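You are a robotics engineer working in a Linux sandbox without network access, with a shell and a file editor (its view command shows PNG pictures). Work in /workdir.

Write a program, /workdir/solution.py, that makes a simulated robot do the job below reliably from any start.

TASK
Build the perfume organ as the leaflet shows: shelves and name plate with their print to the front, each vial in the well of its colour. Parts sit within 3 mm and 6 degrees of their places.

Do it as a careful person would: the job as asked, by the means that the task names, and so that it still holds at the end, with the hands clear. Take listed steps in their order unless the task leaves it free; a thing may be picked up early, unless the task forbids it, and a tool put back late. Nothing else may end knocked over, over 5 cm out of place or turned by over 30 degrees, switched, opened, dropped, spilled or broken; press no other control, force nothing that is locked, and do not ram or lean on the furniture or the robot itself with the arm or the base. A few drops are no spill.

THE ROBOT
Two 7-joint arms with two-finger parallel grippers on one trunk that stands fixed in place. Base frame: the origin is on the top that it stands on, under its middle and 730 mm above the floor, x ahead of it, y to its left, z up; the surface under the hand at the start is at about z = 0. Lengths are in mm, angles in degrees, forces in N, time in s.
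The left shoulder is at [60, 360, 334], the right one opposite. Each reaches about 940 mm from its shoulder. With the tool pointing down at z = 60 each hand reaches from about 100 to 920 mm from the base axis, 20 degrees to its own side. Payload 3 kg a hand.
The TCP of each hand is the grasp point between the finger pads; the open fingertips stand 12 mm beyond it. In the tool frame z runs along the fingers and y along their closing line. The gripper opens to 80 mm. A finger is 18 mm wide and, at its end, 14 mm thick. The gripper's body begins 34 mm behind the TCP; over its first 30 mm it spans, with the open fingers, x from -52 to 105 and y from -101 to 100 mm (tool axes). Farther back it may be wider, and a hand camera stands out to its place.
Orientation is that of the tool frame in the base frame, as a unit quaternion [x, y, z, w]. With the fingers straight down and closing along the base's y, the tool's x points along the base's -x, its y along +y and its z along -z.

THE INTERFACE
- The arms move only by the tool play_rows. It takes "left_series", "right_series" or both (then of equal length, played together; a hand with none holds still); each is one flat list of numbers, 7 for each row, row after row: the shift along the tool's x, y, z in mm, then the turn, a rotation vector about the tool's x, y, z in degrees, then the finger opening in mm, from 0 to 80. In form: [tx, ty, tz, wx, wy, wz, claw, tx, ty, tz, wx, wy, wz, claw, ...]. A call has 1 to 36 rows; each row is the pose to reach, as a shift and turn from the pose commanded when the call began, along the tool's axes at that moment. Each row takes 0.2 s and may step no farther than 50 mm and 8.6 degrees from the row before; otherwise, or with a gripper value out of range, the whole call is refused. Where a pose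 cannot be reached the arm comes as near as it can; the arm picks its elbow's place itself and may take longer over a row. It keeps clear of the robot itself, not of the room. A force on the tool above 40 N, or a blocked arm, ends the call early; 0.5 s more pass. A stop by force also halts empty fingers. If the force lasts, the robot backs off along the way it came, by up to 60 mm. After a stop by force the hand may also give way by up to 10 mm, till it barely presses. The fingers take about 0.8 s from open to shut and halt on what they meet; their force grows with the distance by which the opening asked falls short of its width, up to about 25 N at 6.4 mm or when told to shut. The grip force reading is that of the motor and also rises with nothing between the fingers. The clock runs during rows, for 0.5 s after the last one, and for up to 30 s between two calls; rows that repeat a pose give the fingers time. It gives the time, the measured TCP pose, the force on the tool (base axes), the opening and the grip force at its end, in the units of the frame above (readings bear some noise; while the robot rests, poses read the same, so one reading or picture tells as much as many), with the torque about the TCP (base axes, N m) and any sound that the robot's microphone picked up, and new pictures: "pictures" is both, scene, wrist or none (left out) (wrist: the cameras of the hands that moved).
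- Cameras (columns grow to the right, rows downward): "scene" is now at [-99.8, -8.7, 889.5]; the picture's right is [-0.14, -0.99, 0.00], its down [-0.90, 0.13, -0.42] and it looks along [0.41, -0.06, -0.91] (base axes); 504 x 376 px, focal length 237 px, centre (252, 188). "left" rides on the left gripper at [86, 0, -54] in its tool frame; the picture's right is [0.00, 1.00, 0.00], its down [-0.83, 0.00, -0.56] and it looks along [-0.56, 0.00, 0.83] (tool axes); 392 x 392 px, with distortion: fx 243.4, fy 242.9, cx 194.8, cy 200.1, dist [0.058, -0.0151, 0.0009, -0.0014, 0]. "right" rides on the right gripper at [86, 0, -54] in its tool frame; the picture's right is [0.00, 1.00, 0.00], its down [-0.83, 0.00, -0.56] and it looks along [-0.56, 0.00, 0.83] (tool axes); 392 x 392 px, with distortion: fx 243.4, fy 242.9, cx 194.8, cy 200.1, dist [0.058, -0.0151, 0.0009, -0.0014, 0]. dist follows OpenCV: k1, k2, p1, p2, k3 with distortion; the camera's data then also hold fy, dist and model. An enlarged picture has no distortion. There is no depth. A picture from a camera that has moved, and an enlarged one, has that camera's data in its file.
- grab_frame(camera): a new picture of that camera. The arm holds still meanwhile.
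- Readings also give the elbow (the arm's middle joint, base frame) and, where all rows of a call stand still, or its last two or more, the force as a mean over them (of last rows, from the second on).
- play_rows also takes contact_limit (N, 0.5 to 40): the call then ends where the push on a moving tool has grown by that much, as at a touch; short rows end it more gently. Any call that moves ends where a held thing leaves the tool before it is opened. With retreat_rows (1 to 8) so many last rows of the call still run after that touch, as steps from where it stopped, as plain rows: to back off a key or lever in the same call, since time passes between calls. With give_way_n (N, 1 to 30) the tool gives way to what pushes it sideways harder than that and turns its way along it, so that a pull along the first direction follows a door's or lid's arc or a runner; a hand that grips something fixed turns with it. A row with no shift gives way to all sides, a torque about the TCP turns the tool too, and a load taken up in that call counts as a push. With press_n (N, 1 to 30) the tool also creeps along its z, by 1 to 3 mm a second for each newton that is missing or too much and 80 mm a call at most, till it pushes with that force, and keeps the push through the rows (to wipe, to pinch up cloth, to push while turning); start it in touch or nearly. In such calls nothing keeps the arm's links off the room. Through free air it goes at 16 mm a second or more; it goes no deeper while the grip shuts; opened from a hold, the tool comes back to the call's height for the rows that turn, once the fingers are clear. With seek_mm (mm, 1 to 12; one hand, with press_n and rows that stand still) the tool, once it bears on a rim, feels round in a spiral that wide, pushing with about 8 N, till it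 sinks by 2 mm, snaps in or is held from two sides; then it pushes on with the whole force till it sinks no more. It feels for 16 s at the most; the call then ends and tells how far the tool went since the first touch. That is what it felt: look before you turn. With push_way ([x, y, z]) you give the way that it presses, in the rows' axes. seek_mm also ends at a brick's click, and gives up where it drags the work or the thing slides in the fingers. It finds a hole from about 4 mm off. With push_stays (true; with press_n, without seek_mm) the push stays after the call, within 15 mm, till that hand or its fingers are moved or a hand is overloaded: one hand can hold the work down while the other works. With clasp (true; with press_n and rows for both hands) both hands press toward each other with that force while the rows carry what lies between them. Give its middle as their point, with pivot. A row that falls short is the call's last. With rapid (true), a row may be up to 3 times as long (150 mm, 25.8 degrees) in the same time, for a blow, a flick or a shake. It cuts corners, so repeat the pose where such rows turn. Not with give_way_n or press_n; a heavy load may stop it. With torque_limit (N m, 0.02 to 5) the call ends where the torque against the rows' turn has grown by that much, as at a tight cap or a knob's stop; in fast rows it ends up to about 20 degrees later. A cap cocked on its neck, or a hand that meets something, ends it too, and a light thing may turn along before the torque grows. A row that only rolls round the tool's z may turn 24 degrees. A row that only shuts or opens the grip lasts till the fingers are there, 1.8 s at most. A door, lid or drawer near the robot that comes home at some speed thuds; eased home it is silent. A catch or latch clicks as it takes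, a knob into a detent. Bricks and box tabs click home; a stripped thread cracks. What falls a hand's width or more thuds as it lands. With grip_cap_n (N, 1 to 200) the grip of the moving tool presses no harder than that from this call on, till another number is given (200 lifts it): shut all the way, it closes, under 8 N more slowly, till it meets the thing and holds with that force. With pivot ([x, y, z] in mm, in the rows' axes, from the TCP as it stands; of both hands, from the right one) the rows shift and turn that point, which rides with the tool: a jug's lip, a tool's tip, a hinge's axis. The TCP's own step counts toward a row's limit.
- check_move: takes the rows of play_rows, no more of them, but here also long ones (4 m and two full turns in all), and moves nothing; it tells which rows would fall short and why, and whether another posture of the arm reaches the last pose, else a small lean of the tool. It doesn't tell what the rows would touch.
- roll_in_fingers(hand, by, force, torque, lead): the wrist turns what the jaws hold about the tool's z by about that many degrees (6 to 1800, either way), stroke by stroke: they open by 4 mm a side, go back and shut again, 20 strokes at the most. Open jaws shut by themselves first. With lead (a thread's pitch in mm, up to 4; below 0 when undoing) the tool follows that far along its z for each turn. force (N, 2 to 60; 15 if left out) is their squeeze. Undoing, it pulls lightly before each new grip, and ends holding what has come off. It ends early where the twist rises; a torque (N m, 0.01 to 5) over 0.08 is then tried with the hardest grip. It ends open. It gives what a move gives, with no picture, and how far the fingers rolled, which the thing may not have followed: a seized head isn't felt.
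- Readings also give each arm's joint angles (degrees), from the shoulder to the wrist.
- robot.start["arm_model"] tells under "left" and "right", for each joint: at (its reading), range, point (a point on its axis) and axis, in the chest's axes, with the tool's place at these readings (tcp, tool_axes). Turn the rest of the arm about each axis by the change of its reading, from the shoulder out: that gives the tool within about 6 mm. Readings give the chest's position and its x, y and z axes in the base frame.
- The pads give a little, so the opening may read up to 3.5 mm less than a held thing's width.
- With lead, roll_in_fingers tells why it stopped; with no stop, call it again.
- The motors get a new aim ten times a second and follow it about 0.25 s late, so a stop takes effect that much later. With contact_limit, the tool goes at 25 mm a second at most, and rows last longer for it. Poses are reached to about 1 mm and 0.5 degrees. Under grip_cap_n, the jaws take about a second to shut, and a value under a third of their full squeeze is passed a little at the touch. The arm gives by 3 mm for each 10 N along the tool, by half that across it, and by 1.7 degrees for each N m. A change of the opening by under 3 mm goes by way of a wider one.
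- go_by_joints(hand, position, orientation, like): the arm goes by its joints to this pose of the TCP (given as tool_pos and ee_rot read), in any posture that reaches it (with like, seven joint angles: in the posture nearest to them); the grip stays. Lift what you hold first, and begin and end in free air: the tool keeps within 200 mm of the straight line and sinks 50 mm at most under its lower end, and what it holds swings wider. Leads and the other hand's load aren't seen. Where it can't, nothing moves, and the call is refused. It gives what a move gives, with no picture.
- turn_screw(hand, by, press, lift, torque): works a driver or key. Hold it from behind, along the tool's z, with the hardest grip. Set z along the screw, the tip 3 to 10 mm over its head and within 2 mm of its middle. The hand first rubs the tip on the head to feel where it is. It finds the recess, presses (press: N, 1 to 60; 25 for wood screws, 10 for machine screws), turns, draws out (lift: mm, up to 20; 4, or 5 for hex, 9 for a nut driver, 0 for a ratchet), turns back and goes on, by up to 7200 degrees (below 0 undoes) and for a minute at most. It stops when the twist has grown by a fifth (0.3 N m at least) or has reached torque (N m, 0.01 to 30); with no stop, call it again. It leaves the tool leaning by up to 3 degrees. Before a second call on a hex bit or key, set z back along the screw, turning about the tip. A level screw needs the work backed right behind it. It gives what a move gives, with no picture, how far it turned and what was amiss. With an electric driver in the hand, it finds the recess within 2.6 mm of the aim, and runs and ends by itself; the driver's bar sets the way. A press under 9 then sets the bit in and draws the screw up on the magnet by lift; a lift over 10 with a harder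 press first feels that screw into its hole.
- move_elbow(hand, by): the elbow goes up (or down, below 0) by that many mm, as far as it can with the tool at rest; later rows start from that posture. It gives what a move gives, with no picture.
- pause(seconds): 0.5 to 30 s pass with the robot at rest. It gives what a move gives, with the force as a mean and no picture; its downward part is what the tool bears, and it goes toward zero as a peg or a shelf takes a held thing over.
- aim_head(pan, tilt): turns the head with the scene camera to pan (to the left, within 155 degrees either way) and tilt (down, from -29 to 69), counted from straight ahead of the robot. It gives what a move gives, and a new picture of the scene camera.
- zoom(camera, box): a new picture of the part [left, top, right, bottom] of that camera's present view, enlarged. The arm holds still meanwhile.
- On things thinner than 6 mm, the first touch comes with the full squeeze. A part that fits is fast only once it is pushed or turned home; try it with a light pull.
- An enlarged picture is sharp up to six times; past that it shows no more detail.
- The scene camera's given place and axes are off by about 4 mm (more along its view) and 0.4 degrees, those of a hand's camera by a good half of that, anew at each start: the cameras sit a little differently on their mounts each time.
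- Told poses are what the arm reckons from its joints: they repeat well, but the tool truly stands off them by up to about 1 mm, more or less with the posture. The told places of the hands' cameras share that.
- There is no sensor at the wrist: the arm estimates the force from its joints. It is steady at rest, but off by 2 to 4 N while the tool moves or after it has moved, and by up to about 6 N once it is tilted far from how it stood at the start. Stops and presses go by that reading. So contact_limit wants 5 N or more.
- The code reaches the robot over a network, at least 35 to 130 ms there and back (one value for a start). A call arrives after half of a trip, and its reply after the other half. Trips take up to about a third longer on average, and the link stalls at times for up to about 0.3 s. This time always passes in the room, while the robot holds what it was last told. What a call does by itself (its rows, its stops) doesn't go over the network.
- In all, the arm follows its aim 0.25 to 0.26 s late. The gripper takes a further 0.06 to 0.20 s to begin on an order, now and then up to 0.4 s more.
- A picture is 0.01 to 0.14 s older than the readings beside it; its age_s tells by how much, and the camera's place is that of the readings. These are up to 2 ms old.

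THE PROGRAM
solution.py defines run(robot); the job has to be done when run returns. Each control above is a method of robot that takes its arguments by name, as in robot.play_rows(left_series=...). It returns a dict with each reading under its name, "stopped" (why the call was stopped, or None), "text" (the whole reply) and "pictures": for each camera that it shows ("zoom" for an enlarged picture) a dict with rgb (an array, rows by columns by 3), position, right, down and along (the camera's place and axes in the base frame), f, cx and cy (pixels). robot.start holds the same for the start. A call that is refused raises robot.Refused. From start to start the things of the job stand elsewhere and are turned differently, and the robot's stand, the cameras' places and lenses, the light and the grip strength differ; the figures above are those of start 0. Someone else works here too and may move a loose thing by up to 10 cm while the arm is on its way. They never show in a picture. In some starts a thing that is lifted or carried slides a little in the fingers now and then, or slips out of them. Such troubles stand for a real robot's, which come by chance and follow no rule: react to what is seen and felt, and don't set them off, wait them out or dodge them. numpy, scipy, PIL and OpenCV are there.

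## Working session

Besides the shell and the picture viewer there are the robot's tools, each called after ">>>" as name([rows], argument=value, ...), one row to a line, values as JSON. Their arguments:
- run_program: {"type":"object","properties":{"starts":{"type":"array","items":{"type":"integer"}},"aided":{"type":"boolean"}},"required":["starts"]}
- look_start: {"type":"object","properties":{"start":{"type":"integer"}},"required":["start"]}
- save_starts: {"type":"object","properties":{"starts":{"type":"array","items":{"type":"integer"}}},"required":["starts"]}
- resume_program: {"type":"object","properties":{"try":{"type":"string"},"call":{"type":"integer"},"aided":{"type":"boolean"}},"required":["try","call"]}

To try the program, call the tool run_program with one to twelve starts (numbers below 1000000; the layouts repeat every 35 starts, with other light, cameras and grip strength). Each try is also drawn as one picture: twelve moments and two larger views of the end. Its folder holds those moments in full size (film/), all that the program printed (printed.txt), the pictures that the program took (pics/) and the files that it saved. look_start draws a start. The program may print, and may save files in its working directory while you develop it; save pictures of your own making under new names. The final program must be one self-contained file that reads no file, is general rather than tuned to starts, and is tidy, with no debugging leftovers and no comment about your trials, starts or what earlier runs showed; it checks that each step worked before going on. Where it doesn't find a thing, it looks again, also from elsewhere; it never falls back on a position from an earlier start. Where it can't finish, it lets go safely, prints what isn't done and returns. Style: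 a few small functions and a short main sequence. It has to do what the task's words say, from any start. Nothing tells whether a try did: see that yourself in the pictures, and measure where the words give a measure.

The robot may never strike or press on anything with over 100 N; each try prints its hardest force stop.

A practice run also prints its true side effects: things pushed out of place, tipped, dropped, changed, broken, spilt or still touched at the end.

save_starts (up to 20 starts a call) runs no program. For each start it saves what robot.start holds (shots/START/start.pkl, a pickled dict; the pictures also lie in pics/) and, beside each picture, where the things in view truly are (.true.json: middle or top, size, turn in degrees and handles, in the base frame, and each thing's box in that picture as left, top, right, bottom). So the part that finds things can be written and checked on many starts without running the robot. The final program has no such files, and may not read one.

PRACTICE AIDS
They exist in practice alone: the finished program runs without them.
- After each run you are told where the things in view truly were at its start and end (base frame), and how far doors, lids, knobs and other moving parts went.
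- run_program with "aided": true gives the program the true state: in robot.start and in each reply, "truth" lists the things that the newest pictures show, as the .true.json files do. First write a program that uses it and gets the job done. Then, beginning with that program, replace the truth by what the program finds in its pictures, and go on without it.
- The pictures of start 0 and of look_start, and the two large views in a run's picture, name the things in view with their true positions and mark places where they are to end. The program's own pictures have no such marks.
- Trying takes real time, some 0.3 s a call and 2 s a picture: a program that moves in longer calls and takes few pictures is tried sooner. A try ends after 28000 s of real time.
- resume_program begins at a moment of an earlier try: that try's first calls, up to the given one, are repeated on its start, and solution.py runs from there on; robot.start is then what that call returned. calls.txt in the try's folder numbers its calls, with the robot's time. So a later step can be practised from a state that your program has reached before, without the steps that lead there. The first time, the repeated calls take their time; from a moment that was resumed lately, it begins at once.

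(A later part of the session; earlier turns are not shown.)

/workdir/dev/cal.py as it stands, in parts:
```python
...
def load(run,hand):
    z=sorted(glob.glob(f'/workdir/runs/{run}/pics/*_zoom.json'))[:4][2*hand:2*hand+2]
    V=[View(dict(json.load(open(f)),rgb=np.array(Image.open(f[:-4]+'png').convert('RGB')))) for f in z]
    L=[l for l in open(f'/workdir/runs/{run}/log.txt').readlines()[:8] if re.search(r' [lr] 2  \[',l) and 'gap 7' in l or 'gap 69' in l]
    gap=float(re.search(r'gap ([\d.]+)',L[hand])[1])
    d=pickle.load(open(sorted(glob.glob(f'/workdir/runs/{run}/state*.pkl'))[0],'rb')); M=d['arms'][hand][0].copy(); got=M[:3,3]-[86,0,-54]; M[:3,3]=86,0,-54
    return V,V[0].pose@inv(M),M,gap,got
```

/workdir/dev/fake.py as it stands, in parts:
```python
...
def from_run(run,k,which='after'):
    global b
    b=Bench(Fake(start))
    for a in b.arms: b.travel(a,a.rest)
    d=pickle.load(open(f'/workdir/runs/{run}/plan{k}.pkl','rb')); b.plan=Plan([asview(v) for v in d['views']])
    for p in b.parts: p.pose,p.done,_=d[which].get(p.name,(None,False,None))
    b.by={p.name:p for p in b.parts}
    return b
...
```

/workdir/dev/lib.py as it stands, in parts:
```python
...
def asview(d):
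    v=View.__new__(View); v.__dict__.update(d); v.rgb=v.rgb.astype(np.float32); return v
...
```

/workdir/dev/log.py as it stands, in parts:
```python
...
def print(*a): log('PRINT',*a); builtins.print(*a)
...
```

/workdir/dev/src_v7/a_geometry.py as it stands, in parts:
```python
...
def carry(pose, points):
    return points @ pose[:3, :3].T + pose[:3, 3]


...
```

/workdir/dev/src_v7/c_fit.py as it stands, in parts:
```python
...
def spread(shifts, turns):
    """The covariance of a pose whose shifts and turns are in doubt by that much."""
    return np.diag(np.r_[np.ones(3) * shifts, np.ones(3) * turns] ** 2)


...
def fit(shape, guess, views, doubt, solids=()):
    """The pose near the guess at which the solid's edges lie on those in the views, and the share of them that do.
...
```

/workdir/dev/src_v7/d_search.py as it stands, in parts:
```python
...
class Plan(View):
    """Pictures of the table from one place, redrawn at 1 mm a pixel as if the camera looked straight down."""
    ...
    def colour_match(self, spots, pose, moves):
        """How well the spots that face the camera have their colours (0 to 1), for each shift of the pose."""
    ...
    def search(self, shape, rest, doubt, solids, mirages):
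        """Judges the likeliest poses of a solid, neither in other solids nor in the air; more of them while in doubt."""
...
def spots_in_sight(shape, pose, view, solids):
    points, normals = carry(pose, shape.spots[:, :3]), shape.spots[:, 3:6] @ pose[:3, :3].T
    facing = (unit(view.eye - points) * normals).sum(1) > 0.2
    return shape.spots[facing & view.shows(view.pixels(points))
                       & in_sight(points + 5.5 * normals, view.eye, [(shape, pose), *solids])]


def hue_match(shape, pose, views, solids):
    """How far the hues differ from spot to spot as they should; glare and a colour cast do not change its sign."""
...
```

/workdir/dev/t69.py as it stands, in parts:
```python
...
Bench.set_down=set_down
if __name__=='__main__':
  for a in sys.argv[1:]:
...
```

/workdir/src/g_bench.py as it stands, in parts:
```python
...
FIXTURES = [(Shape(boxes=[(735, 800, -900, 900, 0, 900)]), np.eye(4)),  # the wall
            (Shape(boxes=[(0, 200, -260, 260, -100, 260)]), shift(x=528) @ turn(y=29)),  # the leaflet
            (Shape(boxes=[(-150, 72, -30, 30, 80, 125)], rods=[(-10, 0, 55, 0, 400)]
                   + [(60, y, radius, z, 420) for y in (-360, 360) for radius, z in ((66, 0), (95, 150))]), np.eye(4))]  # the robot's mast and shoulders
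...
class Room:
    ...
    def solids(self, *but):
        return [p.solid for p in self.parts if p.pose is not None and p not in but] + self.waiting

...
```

View /workdir/dev/m.png

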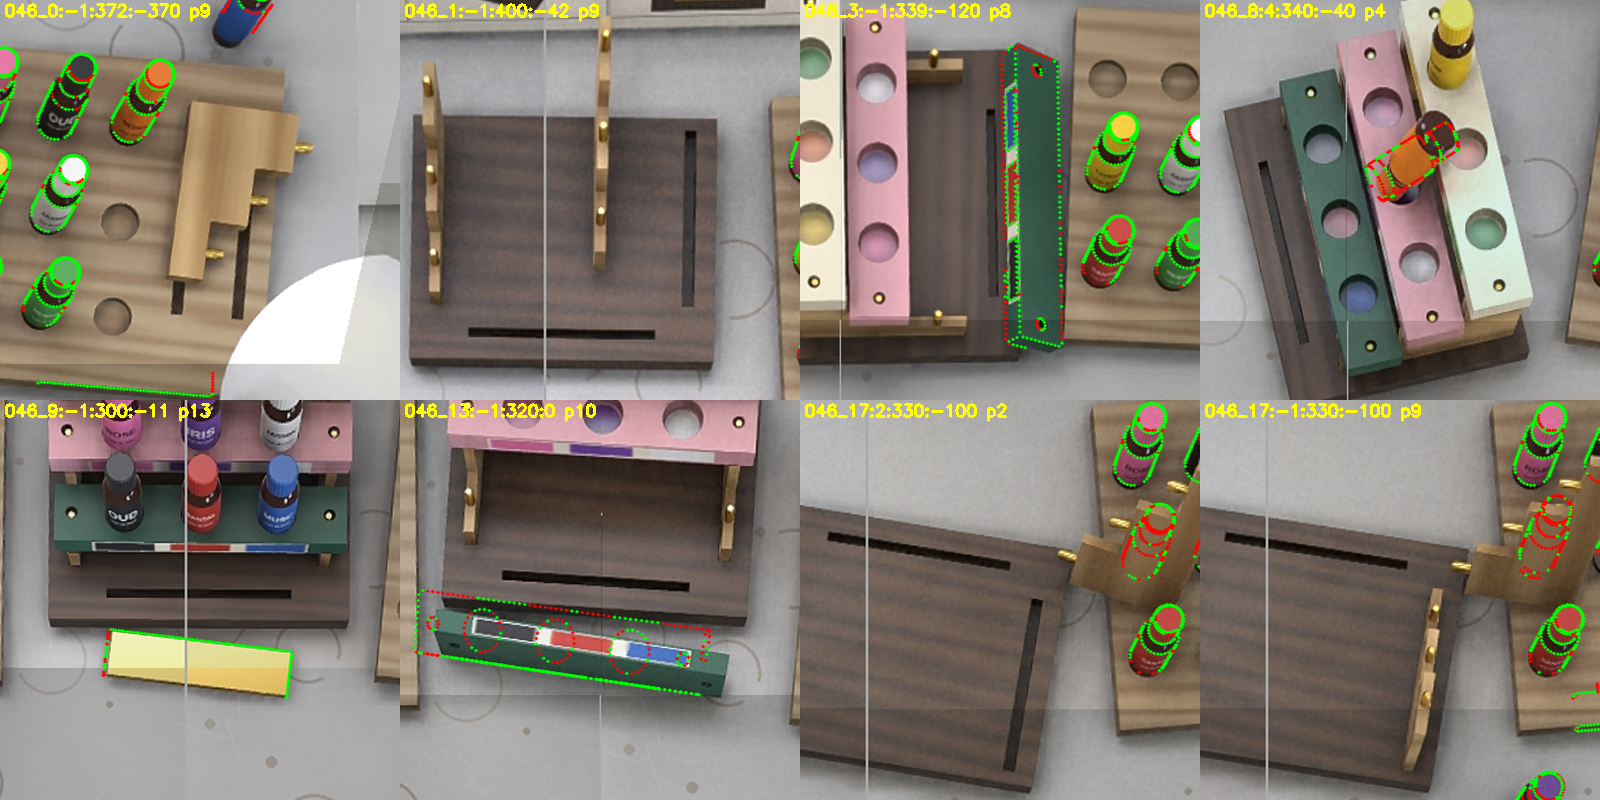

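```bash
cd /workdir/runs; for s in 0 1 17; do echo == $s; awk '/DROP left/{f=1} f' 046_start$s/log.txt | grep "NOTE\|PRINT\|fit.*side\|pick\|touch.*err\|survey" | grep -v "contact_limit.: 5\|MISSED" | cut -c6-150 | head -42; done
```

```text
== 0
  92 #57 NOTE DROP left side [ 380.3 -360.3  109.8  -94.5    0.3]
  94 #59 PRINT dropped left side
  95 #60 survey 2
 105 #68   NOTE left side [ 354.9 -359.5    3.6  -94.9    0.5] False
 105 #68   NOTE right side [ 234.  -326.2   21.6   11.7   85.4] False
 147 #79   fit 4 left side 0.84 d [-0.58 -1.08  0.37  0.53  0.68  0.43] at [ 353.9 -358.8    3.9  -94.5    0.4]
 147 #81 pick right left side
 150 #85   fit 5 left side 0.95 d [-0.11 -0.55 -0.   -0.03  0.04  0.01] at [ 353.3 -358.6    3.9  -94.5    0.4]
 164 #95   fit 7 left side 0.99 d [ 0.17 -0.07  0.08 -0.02  0.01 -0.1 ] at [400.5  46.4  77.3 -91.8   0.3]
 164 #95   fit 8 left side 0.99 d [ 0.13  0.12 -0.04  0.44  0.02 -0.13] at [400.7  46.5  77.2 -91.8   0.8]
 164 #95   fit 9 left side 0.99 d [ 0.12  0.05 -0.35  0.66  0.03 -0.13] at [400.6  46.5  76.9 -91.8   1. ]
 170 #100   fit 11 left side 1.00 d [ 0.11 -0.02 -0.01 -0.01 -0.01  0.08] at [403.   70.1  29.9 -91.7   0.3]
 170 #100   fit 12 left side 0.98 d [ 0.07  0.23 -0.12  0.44 -0.02  0.05] at [403.2  70.1  29.8 -91.8   0.8]
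 170 #100   fit 13 left side 0.99 d [ 0.08  0.25 -0.46  0.7  -0.01  0.06] at [403.2  70.1  29.5 -91.7   1. ]
 188 #115   fit 14 left side 0.89 d [-0.11  1.25  0.88  0.28  0.09 -0.03] at [403.6  76.2   6.3 -91.6   0.3]
 188 #115   fit 15 left side 0.89 d [-0.11  1.24 -9.08  0.27  0.09 -0.03] at [403.6  76.2   6.4 -91.6   0.3]
 198 #129   -> left [ 0.  0. 63. -0. -0. 70.] ('NOTE spot', array([174., -50.,  -1.,   0.,   0.]))
 226 #143 pick left purple vial
 258 #169   -> left [ 0.  0. 63. -0. -0. 90.] ('NOTE spot', array([ 198., -150.,   -1.,    0.,    0.]))
 275 #180 pick left blue vial
 281 #186     l 7 {'contact_limit': 7} [357.4, -311.2, 80.2] gap 33.8 F [-1.6, 0.6, 1.4] stopped in row 6 (left hand): touch err [ 0.3 -0.1  7.4]
 281 #186 PRINT stopped in row 6 (left hand): the force on the tool changed by as much as was asked; the commanded pose now lies on the row's lin
 281 #186 survey 3
 293 #194   NOTE right side [ 227.3 -319.    21.5 -179.7   76.6] False
 293 #204   -> right [  0.     0.    63.   -19.61 -19.61 -88.44] ('NOTE spot', array([ 510., -400.,   -1.,    0.,    0.]))
 346 #214 pick right blue vial
 351 #220     r 8 {'contact_limit': 7} [364.1, -310.8, 87.5] gap 33.7 F [1.0, 0.9, 0.9] stopped in row 3 (right hand): touch err [ 7.1  0.3 14.5]
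 351 #220 PRINT stopped in row 3 (right hand): the force on the tool changed by as much as was asked; the commanded pose now lies on the row's li
 351 #220 survey 4
 357 #237   -> left [  0.   0.  63.  -0.   0. -90.] ('NOTE spot', array([ 198., -150.,   -1.,    0.,    0.]))
 414 #248 pick left blue vial
 420 #254     l 7 {'contact_limit': 7} [357.0, -310.9, 80.0] gap 33.8 F [-1.5, 1.1, 0.7] stopped in row 6 (left hand): touch err [ 0.4 -0.   6.9]
 420 #254 PRINT stopped in row 6 (left hand): the force on the tool changed by as much as was asked; the commanded pose now lies on the row's lin
 420 #254 survey 5
 432 #272   -> right [   0.      0.     63.    -23.94  -16.77 -108.01] ('NOTE spot', array([ 510., -400.,   -1.,    0.,    0.]))
 479 #282 pick right blue vial
 501 #298 PRINT no hand can move the right side as things stand
 501 #298 survey 6
 507 #315   -> left [-10.   -14.    27.    69.28 -69.28 -69.28] ('NOTE spot', array([440. ,   0. , 278.2, -90. ,   0. ]))
 559 #325   fit 32 right side 0.39 d [-1.97 -0.53  7.15 -0.29 -0.96  1.55] at [ 234.7 -320.1   21.8  173.5   77.6]
 559 #325   fit 33 right side 0.47 d [ 2.88  0.16 -0.49  0.37 -1.64  1.58] at [ 233.6 -319.8   19.1  164.9   79.2]
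 559 #325   fit 34 right side 0.58 d [ 1.84 -0.19  0.55 -0.45 -3.93  3.21] at [ 231.6 -319.5   13.5  142.1   85.9]
== 1
  97 #57 NOTE DROP left side [417.7 -48.9 132.6 -90.1   0.2]
  99 #59 PRINT dropped left side
 100 #60 survey 2
 110 #68   NOTE left side [ 364.2 -360.5    4.2  -87.7    0.6] False
 110 #68   NOTE right side [413.8 -41.2  15.  -89.5   0.2] False
 152 #79   fit 4 left side 0.89 d [-0.93 -0.93 -0.13  0.31  0.36  0.48] at [ 363.2 -359.6    4.1  -87.2    0.2]
 152 #81 pick right left side
 156 #85   fit 5 left side 0.93 d [-0.32  0.4  -0.05 -0.07  0.13 -0.03] at [ 363.6 -359.3    4.   -87.2    0.3]
 170 #95   fit 7 left side 1.00 d [-0.5  -0.06  0.02  0.04  0.25  0.2 ] at [387.3  52.7  75.7 -90.2   0.3]
 170 #95   fit 8 left side 1.00 d [-0.42 -0.07 -0.09  0.11  0.24  0.27] at [387.2  52.6  75.6 -90.1   0.3]
 170 #95   fit 9 left side 1.00 d [-0.43 -0.11 -0.15  0.15  0.24  0.26] at [387.2  52.6  75.6 -90.1   0.3]
 176 #100   fit 11 left side 0.99 d [-0.06  0.02  0.02 -0.01  0.02 -0.02] at [391.   74.3  30.4 -91.2   0.4]
 176 #100   fit 12 left side 0.99 d [-0.02  0.21 -0.16  0.41  0.02  0.02] at [391.2  74.3  30.2 -91.1   0.3]
 176 #100   fit 13 left side 1.00 d [-0.02  0.24 -0.53  0.71  0.02  0.02] at [391.2  74.3  29.8 -91.1   0.5]
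 195 #115   fit 14 left side 0.89 d [ 0.17 -0.14 -0.85 -0.25 -0.15 -0.07] at [391.   80.5   5.7 -90.8   0.3]
 195 #115   fit 15 left side 0.90 d [  0.17  -0.14 -10.84  -0.26  -0.15  -0.07] at [391.   80.5   5.7 -90.8   0.3]
 201 #125   fit 16 right side 0.94 d [ 0.51 -0.94  1.38 -0.21 -0.18 -0.2 ] at [412.8 -41.7  16.3 -89.8   0.5]
 201 #127 pick right right side
 204 #131   fit 17 right side 0.99 d [-0.06  0.43 -0.14  0.23  0.08  0.02] at [413.3 -41.6  16.2 -89.7   0.2]
 211 #135 PRINT the right side has slipped
 212 #136 survey 3
 221 #144   NOTE right side [415.5 -41.9  16.6  88.4   1.4] False
 262 #154   fit 18 right side 0.49 d [ 0.17 -1.15  0.49  3.38 -0.99  1.04] at [416.7 -41.8  17.1  89.4   3.6]
 262 #154   fit 19 right side 0.45 d [ 0.16 -6.13  1.29 -1.2   0.05 -0.11] at [422.9 -41.7  18.   89.3   2.4]
 262 #154   fit 20 right side 0.47 d [-5.06 -8.13 -3.55 -0.27  4.32  0.38] at [423.4 -41.7  17.7  89.5   0.9]
 262 #154   fit 21 right side 0.35 d [ -9.8   -2.26 -10.15  -2.75  -1.63  -0.88] at [425.6 -39.6   1.9  88.7  16.6]
 262 #154   fit 22 right side 0.40 d [ 7.88  3.67 -7.05 -1.71 -0.86  1.23] at [419.9 -41.1   0.5  89.5  10.2]
 262 #154   fit 23 right side 0.34 d [ -7.04 -23.96 -11.15  -2.6    2.61   0.31] at [419.9 -40.2  -0.1  89.2  11.5]
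 262 #154   fit 24 right side 0.46 d [-7.08  3.32  3.95  4.35 -3.63 -0.07] at [418.7 -41.2  14.1  89.6   8.3]
 262 #154   fit 25 right side 0.45 d [ 7.06 -2.9  -1.06  1.91 -2.1   0.79] at [414.9 -41.7  14.   89.8   7.6]
 262 #154   fit 26 right side 0.34 d [ -5.09 -20.66   6.66  -0.48   3.77  -5.47] at [425.8 -40.2  25.5  85.4  16.5]
 262 #154   fit 27 right side 0.36 d [ 8.12 -9.89 -2.04 -5.95 -9.7  -4.71] at [424.1 -39.   16.6  88.3  10.9]
 262 #154   fit 28 right side 0.50 d [  0.04 -14.54   0.31  -0.73  -0.08   0.08] at [438.  -41.8  17.8  89.6   0.3]
 262 #154   fit 29 right side 0.43 d [-0.71  2.53 -0.68  0.71  0.77  0.51] at [423.3 -40.1   0.5  89.   15.6]
 262 #154   fit 30 right side 0.46 d [  0.09   2.46 -14.55   2.84   0.93   0.52] at [419.8 -39.8 -14.2  89.9   7.3]
 262 #154   fit 31 right side 0.46 d [  2.17 -11.24  -8.38  -0.35  -4.69  -1.61] at [429.4 -37.6 -10.4  86.7  13.1]
 262 #154   fit 32 right side 0.44 d [-0.05  4.4  -0.55 -0.07  0.01 -0.06] at [414.4 -41.1  13.2  89.5   8.3]
 262 #154   fit 33 right side 0.45 d [ 0.04 -0.94 -1.72 -0.91  0.32 -0.12] at [415.6 -41.7  12.1  89.7   6.8]
 262 #154   fit 34 right side 0.41 d [ -1.7  -16.54  -5.19  -1.33  -1.07   0.32] at [440.3 -42.   16.   85.4  15.8]
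 262 #154   fit 35 right side 0.30 d [ -2.45 -11.96  -4.65  -0.77  -4.56   1.01] at [436.6 -42.1  14.2  90.    9.9]
 262 #154 PRINT the right side is not where it was
 262 #154 survey 4
== 17
 103 #60 NOTE DROP left side [ 323.  -278.3  108.   -13.2    0.2]
 106 #62 PRINT dropped left side
 107 #63 survey 2
 206 #94   NOTE hand plans 2
 206 #94   NOTE left side [ 376.7 -408.5    3.1  -85.6    0.9] False
 206 #94   NOTE right side [499.6 124.    3.9 173.9   1.7] False
 217 #103   -> right [  0.    33.    75.   -15.69 -15.69 -89.  ] ('NOTE spot', array([438.,   0.,   0.,   0.,   0.]))
 228 #111   fit 4 left side 0.88 d [2.25 1.51 1.45 0.61 0.61 0.51] at [ 378.4 -410.6    4.5  -85.1    0.1]
 228 #113 pick right left side
 232 #117   fit 5 left side 0.96 d [ 0.3  -0.26 -0.08 -0.04 -0.1  -0.1 ] at [ 378.1 -410.9    4.4  -85.2    0.1]
 245 #125   fit 6 left side 0.97 d [-0.08  0.5  -0.08 -0.03 -0.04 -0.18] at [436.6   0.7  70.5  -0.1   0.2]
 245 #125   fit 7 left side 0.98 d [-0.07  0.55  0.41 -0.2  -0.04 -0.18] at [436.6   0.7  70.9  -0.1   0.1]
 245 #125   fit 8 left side 0.98 d [-0.06  0.11 -0.72 -1.29 -0.05 -0.19] at [436.6   0.3  69.8  -0.1   1.1]
 274 #143   fit 9 left side 0.92 d [-0.22 -0.86 -0.23 -0.1  -0.02  0.22] at [437.8  -1.1  -0.    0.1   0.4]
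 274 #145 pick left left side
 277 #149   fit 10 left side 1.00 d [0.21 0.39 0.04 0.09 0.13 0.06] at [438.   -0.7  -0.    0.2   0.4]
 290 #159   fit 12 left side 0.97 d [-0.2  -0.15  0.22 -0.11  0.2   0.03] at [274.5 -91.6  76.   80.5   0.2]
 290 #159   fit 13 left side 0.95 d [-0.21  0.04  1.14 -0.13  0.24  0.02] at [274.3 -91.6  76.9  80.5   0.2]
 290 #159   fit 14 left side 0.95 d [-0.21  0.08  1.3  -0.18  0.24  0.01] at [274.3 -91.6  77.   80.5   0.3]
 296 #164   fit 16 left side 0.93 d [-0.15  0.13  0.37  0.31  0.14  0.02] at [ 271.1 -113.9   30.1   80.5    0.4]
 296 #164   fit 17 left side 0.93 d [-0.15  0.23  0.76  0.21  0.15  0.01] at [ 271.1 -113.9   30.5   80.5    0.4]
 296 #164   fit 18 left side 0.93 d [-0.15  0.24  0.74  0.22  0.15  0.01] at [ 271.  -113.9   30.5   80.5    0.4]
 316 #179   fit 19 left side 0.87 d [-0.57 -0.17 -0.37 -0.28  0.31  0.03] at [ 269.8 -119.2    5.6   80.5    0.4]
 316 #179   fit 20 left side 0.87 d [ -0.57  -0.17 -10.36  -0.28   0.31   0.03] at [ 269.9 -119.2    5.6   80.5    0.4]
 337 #192   fit 21 right side 0.27 d [-15.23   2.    -5.74   0.48   2.58   3.8 ] at [514.7 120.4  -1.3 177.7   4.3]
 337 #192   fit 22 right side 0.28 d [-17.63   3.21  -1.53  -0.9    8.02  -3.27] at [532.2 116.5  -1.5 174.4  12.3]
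 337 #192   fit 23 right side 0.22 d [-39.01   8.62  -3.92   4.62  17.63   2.54] at [532.1 112.    2.9 178.2  15. ]
 337 #192   fit 24 right side 0.35 d [-21.44   0.37   4.9    1.29   2.05   5.77] at [510.3 127.2   2.4 179.9  11.8]
 337 #192   fit 25 right side 0.23 d [-27.87  15.55   5.87   5.66  17.85   3.33] at [533.9 111.1  -3.2 175.6  14.4]
 337 #192   fit 26 right side 0.29 d [-20.63   2.95  11.75   1.08   3.25   3.07] at [512.  106.2  14.6 177.6  14.7]
 337 #192   fit 27 right side 0.32 d [-18.75  -2.1    2.15  -1.34   1.84   5.91] at [ 511.2  131.8    0.  -179.8   10.8]
 337 #192   fit 28 right side 0.31 d [-33.68  -9.17   0.72  -6.38  16.89   3.24] at [540.3 126.    5.2 178.8  20.6]
 337 #192   fit 29 right side 0.24 d [-19.88  -2.22   2.37  -0.83   3.75   3.67] at [511.6 114.4  10.5 179.8  15.6]
 337 #192   fit 30 right side 0.28 d [ -7.03 -13.08  -9.79  -7.59 -13.4    1.54] at [ 514.2  135.6    1.  -179.5   10.3]
 337 #192   fit 31 right side 0.27 d [-13.87  -8.4   -4.     0.02   6.77  -1.53] at [547.  119.5   1.5 177.3  21.4]
 337 #192   fit 32 right side 0.38 d [-22.39   2.4   -8.22   2.8    4.05   0.6 ] at [532.5 126.5  -6.6 179.7   9.4]
 337 #192   fit 33 right side 0.26 d [-12.15 -12.5   -3.55  -1.96   4.11   2.03] at [547.4 122.7  -3.3 177.5  18.7]
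 337 #192   fit 34 right side 0.42 d [-19.3    2.56   7.75   1.91   8.11   1.15] at [ 531.6  104.8   21.9 -179.1   17.2]
 337 #192   fit 35 right side 0.34 d [-9.26  4.56 -0.42  0.4   1.1   0.69] at [ 520.5  127.5   -1.2 -179.3   10.4]
 337 #192   fit 36 right side 0.40 d [-16.21  -6.47  -4.85   3.92   2.87  -2.08] at [557.3 132.1   6.4 176.6  23.7]
 337 #192   fit 37 right side 0.37 d [-20.72   3.14   2.36   0.72   5.5   -1.64] at [532.6 111.8  10.5 179.5  14.2]
 337 #192   fit 38 right side 0.28 d [-18.4   -3.47   0.13   0.95   3.05   1.82] at [ 532.5  139.2    2.7 -178.2   10.9]
```

```bash
cd /workdir/dev; cat > t74.py <<'E'
from syn import *
def cands(run,k,name,top=5,which=''):
    b=from_run(run,k); d=pickle.load(open(f'/workdir/runs/{run}/plan{k}{which}.pkl','rb')); b.plan=Plan([asview(v) for v in d['views']]); p=b.by[name]; P=b.plan; sol=b.solids(p,*[q for q in b.parts if 'vial' in q.name or 'plate' in q.name])+FIXTURES
    doubt=spread((3,3,1.5),(p.roll,p.roll/3+1,2)); T=[t for n,t in d['truth'].items() if name.split()[-1] in n]
    print(run,k,which,[(t['centre'],t['yaw'],t['tilt']) for t in T][:3])
    for i,rest in enumerate(p.rests):
        wider=doubt if i==0 else spread(5,(9,5,3)) if abs(rest[2,2])<.5 else doubt+spread((0,0,6),0)
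        t=time.time(); R=sorted(P.search(p.shape,rest,wider,sol,()),key=lambda r:-r[0])[:top]
        for m,pose in R:
            if m>0:
                _,s=fit(p.shape,pose,[P],spread(.3,.3),sol); sp=spots_in_sight(p.shape,pose,P,sol)
                print('  rest',i,'%.2f'%m,'share %.2f col %.2f hue %.2f'%(s,P.colour_match(sp,pose,np.zeros((1,3)))[0],hue_match(p.shape,pose,[P],sol)),carry(pose,p.shape.middle).round(),pose[2,:3].round(2))
if __name__=='__main__':
    for a in sys.argv[1:]: r,k,n,*w=a.split(':'); cands(r,int(k),n.replace('_',' '),2,*w)
E
python3 t74.py 046_start0:2:right_side 046_start0:9:right_side 046_start17:2:right_side 046_start1:3:right_side 046_start1:9:right_side; grep "seen.*side" ../runs/046_start0/log.txt
```

```text
046_start0 2  [([381.0, -330.0, 61.0], -96.0, 14)]
  rest 0 1.30 share 0.59 col 0.72 hue 0.00 [ 237. -266.   51.] [-0.02 -0.01  1.  ]
  rest 0 1.26 share 0.58 col 0.72 hue 0.00 [ 236. -282.   51.] [-0.03 -0.01  1.  ]
  rest 1 1.25 share 0.54 col 0.73 hue 0.00 [ 231. -317.   66.] [-0.04 -0.    1.  ]
  rest 2 1.57 share 0.70 col 0.88 hue 0.00 [ 280. -333.   18.] [ 1.    0.03 -0.08]
  rest 2 1.49 share 0.63 col 0.86 hue 0.00 [ 279. -333.   17.] [1.   0.03 0.06]
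  rest 3 1.53 share 0.76 col 0.78 hue 0.00 [ 276. -270.   14.] [-0.98  0.01 -0.22]
  rest 3 1.53 share 0.78 col 0.84 hue 0.00 [ 273. -331.   12.] [-0.98 -0.04 -0.2 ]
046_start0 9  [([372.0, -400.0, 18.0], -78.0, 90)]
  rest 0 1.30 share 0.58 col 0.73 hue 0.00 [ 239. -250.   51.] [-0.02 -0.    1.  ]
  rest 0 1.28 share 0.58 col 0.73 hue 0.00 [ 237. -267.   51.] [-0.02 -0.02  1.  ]
  rest 1 1.45 share 0.56 col 0.86 hue 0.00 [369.  74.  65.] [ 0.06 -0.02  1.  ]
  rest 1 1.24 share 0.51 col 0.72 hue 0.00 [ 235. -247.   62.] [-0.01  0.01  1.  ]
  rest 2 1.45 share 0.68 col 0.83 hue 0.00 [ 274. -323.   16.] [ 0.99  0.13 -0.1 ]
  rest 2 1.43 share 0.50 col 0.87 hue 0.00 [ 299. -312.   11.] [ 1.   -0.06 -0.07]
  rest 3 1.82 share 0.99 col 0.85 hue 0.00 [ 380. -405.    7.] [-1.    0.02  0.01]
  rest 3 1.76 share 0.92 col 0.84 hue 0.00 [ 378. -402.   12.] [-1.    0.01  0.01]
046_start17 2  [([379.0, -411.0, 52.0], -85.0, 0)]
  rest 0 1.30 share 0.56 col 0.74 hue 0.00 [ 244. -263.   51.] [-0.02 -0.02  1.  ]
  rest 0 1.28 share 0.53 col 0.74 hue 0.00 [ 245. -295.   51.] [-0.03 -0.    1.  ]
  rest 1 1.45 share 0.63 col 0.82 hue 0.00 [378. 134.  65.] [0.02 0.   1.  ]
  rest 1 1.41 share 0.53 col 0.89 hue 0.00 [419. 134.  64.] [-0.   -0.02  1.  ]
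  rest 2 1.50 share 0.60 col 0.91 hue 0.00 [ 294. -343.   13.] [ 1.    0.03 -0.  ]
  rest 2 1.46 share 0.59 col 0.90 hue 0.00 [ 290. -341.   12.] [ 1.    0.03 -0.  ]
  rest 3 1.61 share 0.73 col 0.89 hue 0.00 [ 386. -403.   12.] [-1.   -0.03  0.01]
  rest 3 1.37 share 0.60 col 0.77 hue 0.00 [ 285. -231.   16.] [-1.   -0.    0.04]
046_start1 3  [([417.0, -42.0, 64.0], -91.0, 0)]
  rest 0 1.32 share 0.62 col 0.68 hue 0.00 [ 229. -265.   51.] [-0.05  0.01  1.  ]
  rest 0 1.29 share 0.57 col 0.74 hue 0.00 [ 236. -285.   50.] [-0. -0.  1.]
  rest 1 1.65 share 0.81 col 0.84 hue 0.00 [416. -41.  63.] [-0.02  0.    1.  ]
  rest 1 1.64 share 0.86 col 0.76 hue 0.00 [416. -41.  62.] [ 0.01 -0.    1.  ]
  rest 2 1.45 share 0.57 col 0.90 hue 0.00 [ 292. -340.   10.] [ 1.   -0.03 -0.05]
  rest 2 1.44 share 0.63 col 0.81 hue 0.00 [ 300. -293.   13.] [ 1.   -0.02  0.07]
  rest 3 1.50 share 0.64 col 0.85 hue 0.00 [ 285. -282.   10.] [-0.99  0.01 -0.12]
  rest 3 1.46 share 0.69 col 0.78 hue 0.00 [ 287. -278.   19.] [-1.   -0.   -0.09]
046_start1 9  [([417.0, -42.0, 64.0], -91.0, 0)]
  rest 0 1.34 share 0.60 col 0.73 hue 0.00 [ 237. -273.   51.] [-0.04  0.    1.  ]
  rest 0 1.33 share 0.57 col 0.77 hue 0.00 [ 237. -244.   50.] [-0.03  0.01  1.  ]
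  rest 1 1.64 share 0.88 col 0.76 hue 0.00 [416. -41.  62.] [ 0. -0.  1.]
  rest 1 1.64 share 0.81 col 0.84 hue 0.00 [416. -41.  63.] [-0.02  0.    1.  ]
  rest 2 1.50 share 0.61 col 0.92 hue 0.00 [ 288. -299.   17.] [ 1.    0.01 -0.05]
  rest 2 1.45 share 0.53 col 0.92 hue 0.00 [ 348. -344.   14.] [ 1.   -0.01 -0.01]
  rest 3 1.50 share 0.65 col 0.87 hue 0.00 [ 269. -280.   12.] [-1.    0.   -0.02]
  rest 3 1.49 share 0.66 col 0.79 hue 0.00 [ 282. -227.   11.] [-1.    0.    0.07]
 152   42 #34   seen left side [ 351.1 -405.5    3.7  -94.9    0.5] False
 152   42 #34   seen right side [ 354.8 -359.4    3.5  -94.9    0.4] False
```

```bash
cd /workdir; ls; wc -l src/*.py; cat src/a_geometry.py src/b_kit.py
```

```text
dev
pics
runs
shots
solution.py
src
start0
  161 src/a_geometry.py
   78 src/b_kit.py
  149 src/c_fit.py
  133 src/d_search.py
  197 src/e_arm.py
  178 src/f_parts.py
  574 src/g_bench.py
 1470 total
"""Builds the perfume organ in the order of its leaflet.

Every part is a small solid model. It is found in the head camera's pictures by colour and outline, fitted
to the edges in a hand camera's pictures, carried to its place, and looked at again once it is let go.
Poses are 4 x 4 matrices; lengths are in mm and angles in degrees.
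"""
import itertools
from dataclasses import dataclass, field, replace
from functools import cached_property, lru_cache

import cv2
import numpy as np
from scipy.ndimage import gaussian_filter1d, maximum_filter1d
from scipy.spatial import cKDTree
from scipy.spatial.transform import Rotation


# ---------------------------------------------------------------- poses

def shift(x=0.0, y=0.0, z=0.0):
    pose = np.eye(4)
    pose[:3, 3] = x, y, z
    return pose


def turn(x=0.0, y=0.0, z=0.0):
    pose = np.eye(4)
    pose[:3, :3] = Rotation.from_rotvec([x, y, z], degrees=True).as_matrix()
    return pose


def step(six):
    return shift(*six[:3]) @ turn(*six[3:])


def inv(pose):
    return np.linalg.inv(pose)


def between(a, b):
    """The shift and rotation vector that lead from pose a to pose b, in a's axes."""
    d = inv(a) @ b
    return np.r_[d[:3, 3], Rotation.from_matrix(d[:3, :3]).as_rotvec(degrees=True)]


def carry(pose, points):
    return points @ pose[:3, :3].T + pose[:3, 3]


def norm(v):
    return np.linalg.norm(v, axis=-1)


def unit(v):
    return v / np.maximum(norm(v), 1e-9)[..., None]


def heading(pose):
    return np.degrees(np.arctan2(pose[1, 0], pose[0, 0]))


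def wrap(angle):
    return (angle + 180) % 360 - 180


def downward(yaw):
    """The tool pointing down, its camera on the side that yaw tells."""
    return turn(z=yaw) @ turn(x=180)


def straight(a, b, pitch=30.0, twist=7.0):
    """The poses on the straight way from a to b, a left out."""
    six = between(a, b)
    n = int(max(norm(six[:3]) / pitch, norm(six[3:]) / twist) + 0.999)
    return [a @ step(six * k / n) for k in range(1, n + 1)]


# ---------------------------------------------------------------- solids

def line(a, b, pitch=3.0):
    """Edge samples along a line: rows of point and direction."""
    a, b = np.array(a, float), np.array(b, float)
    n = max(2, int(norm(b - a) / pitch))
    share = (np.arange(n)[:, None] + 0.75) / (n + 0.5)
    return np.hstack([a + share * (b - a), np.tile(unit(b - a), (n, 1))])


def loop(corners, pitch=3.0):
    return np.vstack([line(a, b, pitch) for a, b in zip(corners, np.roll(corners, -1, 0))])


def rectangle(x, y, z, half_x, half_y):
    return np.array([[x + i * half_x, y + j * half_y, z] for i, j in ((-1, -1), (1, -1), (1, 1), (-1, 1))])


def prism(corners, along, pitch=3.0):
    corners = np.array(corners, float)
    return np.vstack([loop(corners, pitch), loop(corners + along, pitch)]
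                     + [line(c, c + along, pitch) for c in corners])


def circle(x, y, z, radius, n=24):
    a = np.arange(n) * 2 * np.pi / n
    c, s, o = np.cos(a), np.sin(a), np.zeros(n)
    return np.c_[x + radius * c, y + radius * s, z + o, -s, c, o]


class Shape:
    """Boxes (x0, x1, y0, y1, z0, z1) and upright rods (x, y, radius, z0, z1), with the edges that show on
    them and spots (point, normal, colour) that tell their colours."""

    def __init__(self, boxes=(), rods=(), edges=(), spots=()):
        self.boxes = np.array(boxes, float).reshape(-1, 3, 2)
        self.rods = np.array(rods, float).reshape(-1, 5)
        self.edges = np.vstack([np.zeros((0, 6)), *edges])
        self.spots = np.vstack([np.zeros((0, 9)), *spots])
        around = [[[x - r, x + r], [y - r, y + r], [z0, z1]] for x, y, r, z0, z1 in self.rods]
        self.blocks = np.vstack([self.boxes, np.reshape(around, (-1, 3, 2))])
        self.corners = np.array([c for b in self.blocks for c in itertools.product(*b)])
        self.middle = (self.corners.min(0) + self.corners.max(0)) / 2

    @cached_property
    def wire(self):
        """Points along the edges of the solid's boxes and round its rods."""
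        cages = [prism(rectangle(*b[:2].mean(1), b[2, 0], *np.ptp(b[:2], axis=1) / 2), (0, 0, np.ptp(b[2])), 6.0)
                 for b in self.boxes]
        rings = [circle(x, y, z, r, 16) for x, y, r, z0, z1 in self.rods for z in np.linspace(z0, z1, 4)]
        return np.vstack(cages + rings)[:, :3]

    def distance(self, points):
        """How far points lie outside the solid; below zero inside."""
        x, y, z = np.moveaxis(points, -1, 0)
        d = np.full(x.shape, np.inf)
        for (x0, x1), (y0, y1), (z0, z1) in self.boxes:
            d = np.minimum(d, np.max([x0 - x, x - x1, y0 - y, y - y1, z0 - z, z - z1], 0))
        for x0, y0, r, z0, z1 in self.rods:
            d = np.minimum(d, np.max([np.hypot(x - x0, y - y0) - r, z0 - z, z - z1], 0))
        return d

    def outline(self, eye):
        """The edges, with the flanks of the rods as they show from the eye."""
        flanks = []
        for x, y, r, z0, z1 in self.rods:
            way = np.arctan2(eye[1] - y, eye[0] - x)
            half = np.arccos(min(1.0, r / np.hypot(eye[0] - x, eye[1] - y)))
            for a in (way - half, way + half):
                foot = x + r * np.cos(a), y + r * np.sin(a)
                flanks.append(line((*foot, z0 + 1), (*foot, z1 - 1), 2.0))
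        return np.vstack([self.edges, *flanks])


def clearance(shape, pose, solids, enough=30.0):
    """The least gap between a solid and the other solids (shape, pose)."""
    least, box = enough, carry(pose, shape.corners)
    for other, place in solids:
        other_box = carry(place, other.corners)
        if max(*(box.min(0) - other_box.max(0)), *(other_box.min(0) - box.max(0))) < least:
            seen_from_other = inv(place) @ pose
            least = min(least, other.distance(carry(seen_from_other, shape.wire)).min(),
                        shape.distance(carry(inv(seen_from_other), other.wire)).min())
    return least


# ---------------------------------------------------------------- the kit
# A part's frame: the origin under its middle, x to the right as seen from the front, y to the back, z up.

BASE_TOP, SLOT_FLOOR, SIDE_X, SIDE_Y, PLATE_Y, PLATE_FLOOR = 16.0, 6.0, 95.0, 16.0, -72.0, 7.0
STEP_Y, STEP_Z, PEG = (44.0, 0.0, -44.0), (82.0, 54.0, 26.0), 14.0
SHELF_TOP, WELL_X, WELL_FLOOR = 16.0, (-56.0, 0.0, 56.0), 6.0
VIAL_TOP, PLATE_TOP, TRAY_TOP = 68.0, 34.0, 12.0
LEAFLET = {"cream": ("yellow", "orange", "green"), "rose": ("pink", "purple", "white"),
           "teal": ("black", "red", "blue")}
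COLOURS = {  # CIE Lab of a face that looks up, where the table is a grey of 170
    "table": (70, 0, 0), "tray": (59, 4, 15),
    "wood": (55, 6, 24), "walnut": (36, 4, 5), "slot": (14, 1, 1), "gold": (69, 2, 42), "enamel": (18, -4, 5),
    "cream": (82, -1, 11), "rose": (65, 19, 2), "teal": (39, -12, 2), "glass": (20, 9, 9),
    "yellow": (76, -2, 62), "orange": (55, 30, 47), "green": (57, -37, 30), "pink": (55, 42, -4), "white": (87, -1, 0),
    "purple": (38, 30, -36), "black": (22, 1, -1), "red": (46, 44, 25), "blue": (40, 11, -42)}
UP, DOWN, FRONT, BACK = (0, 0, 1), (0, 0, -1), (0, -1, 0), (0, 1, 0)


def patch(colour, normal, xs, ys, zs):
    return np.array([[*point, *normal, *COLOURS[colour]] for point in itertools.product(xs, ys, zs)])


def belt(colour, radius, zs):
    return np.vstack([patch(colour, (x / radius, y / radius, 0), [x], [y], zs) for x, y in circle(0, 0, 0, radius, 8)[:, :2]])


def upright(x, y, z, half_x, half_z):
    return rectangle(x, z, y, half_x, half_z)[:, [0, 2, 1]]


def base_shape():
    slots = [rectangle(x, SIDE_Y, BASE_TOP, 4.5, 66.45) for x in (-SIDE_X, SIDE_X)]
    slots.append(rectangle(0, PLATE_Y, BASE_TOP, 70.45, 3.45))
    return Shape(boxes=[(-115, 115, -92, 92, 0, BASE_TOP)],
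                 edges=[prism(rectangle(0, 0, 0, 114.9, 91.9), (0, 0, BASE_TOP), 5.0), *map(loop, slots)],
                 spots=[patch("walnut", UP, (0, -108, -55, 55, 108), (0, -85, 85), [BASE_TOP]),
                        patch("slot", UP, (-SIDE_X, SIDE_X), (-40, 16, 72), [BASE_TOP]),
                        patch("slot", UP, (-60, -20, 20, 60), [PLATE_Y], [BASE_TOP])])


def side_shape():
    steps = list(zip(STEP_Y, STEP_Z))
    profile = [(-4, -66, 0), (-4, 66, 0)] + [(-4, y + d, z) for y, z in steps for d in (22, -22)]
    return Shape(boxes=[(-4, 4, y - 22, 66, 0, z) for y, z in steps],
                 rods=[(0, y, 3.5, z, z + PEG - 2.5) for y, z in steps], edges=[prism(profile, (8, 0, 0), 2.5)],
                 spots=[patch("wood", UP, [0], (y - 14, y + 14), [z]) for y, z in steps]
                 + [patch("wood", (x / 4, 0, 0), [x], [y], (15, z - 5)) for y, z in steps for x in (-4, 4)])


def shelf_shape(colour):
    rims = [circle(x, 0, SHELF_TOP, 14.3) for x in WELL_X]
    rims += [circle(x, 0, z, 4.25, 12) for x in (-SIDE_X, SIDE_X) for z in (0.5, SHELF_TOP)]
    prints = [loop(upright(x, -21, 7.85, 22.1, 5.1), 4.0) for x in WELL_X]
    wells = list(zip(WELL_X, LEAFLET[colour]))
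    return Shape(boxes=[(-108, 108, -21, 21, 0.5, SHELF_TOP)],
                 edges=[prism(rectangle(0, 0, 0.5, 108, 21), (0, 0, SHELF_TOP - 0.5), 4.0), *rims, *prints],
                 spots=[patch(colour, UP, (28, -28, -80, 80, -103, 103), (-14, 14), [SHELF_TOP]),
                        patch(colour, DOWN, (0, -56, 56, -80, 80), (0, -14, 14), [0.5]), patch(colour, BACK, WELL_X, [21], [8])]
                 + [patch(hue, FRONT, [x], [-21], [8]) for x, hue in wells]
                 + [patch(hue, UP, [x], [0], [SHELF_TOP - 5]) for x, hue in wells])


def vial_shape(colour):
    rings = ((1.2, 13.35), (9, 13.7), (43, 13.7), (52.2, 10.55), (67, 10.55), (VIAL_TOP, 9.5))
    return Shape(rods=[(0, 0, 13.7, 1, 44), (0, 0, 10.55, 52.2, 67)], edges=[circle(0, 0, z, r, 32) for z, r in rings],
                 spots=[patch(colour, UP, (-4.5, 4.5), (-4.5, 4.5), [VIAL_TOP]), belt(colour, 10.55, [60]),
                        belt(colour, 13.7, [36]), belt("glass", 13.0, [46.5])])


def plate_shape():
    ends = [line((x, -2, PLATE_TOP), (x, 2, PLATE_TOP), 0.6) for x in (-69.8, 69.8)]
    xs, frame = (0, -64, -43, -21, 21, 43, 64), loop(upright(0, -3, 22, 68.3, 10.7))
    return Shape(boxes=[(-70, 70, -3, 3, 0, PLATE_TOP)],
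                 edges=[prism(rectangle(0, 0, 0, 69.8, 2.85), (0, 0, PLATE_TOP), 2.0), *ends, frame[frame[:, 2] > 12]],
                 spots=[patch("gold", UP, xs, [0], [PLATE_TOP]), patch("gold", BACK, xs, [3], [22]),
                        patch("enamel", FRONT, xs, [-3], (15, 28.5))])
```

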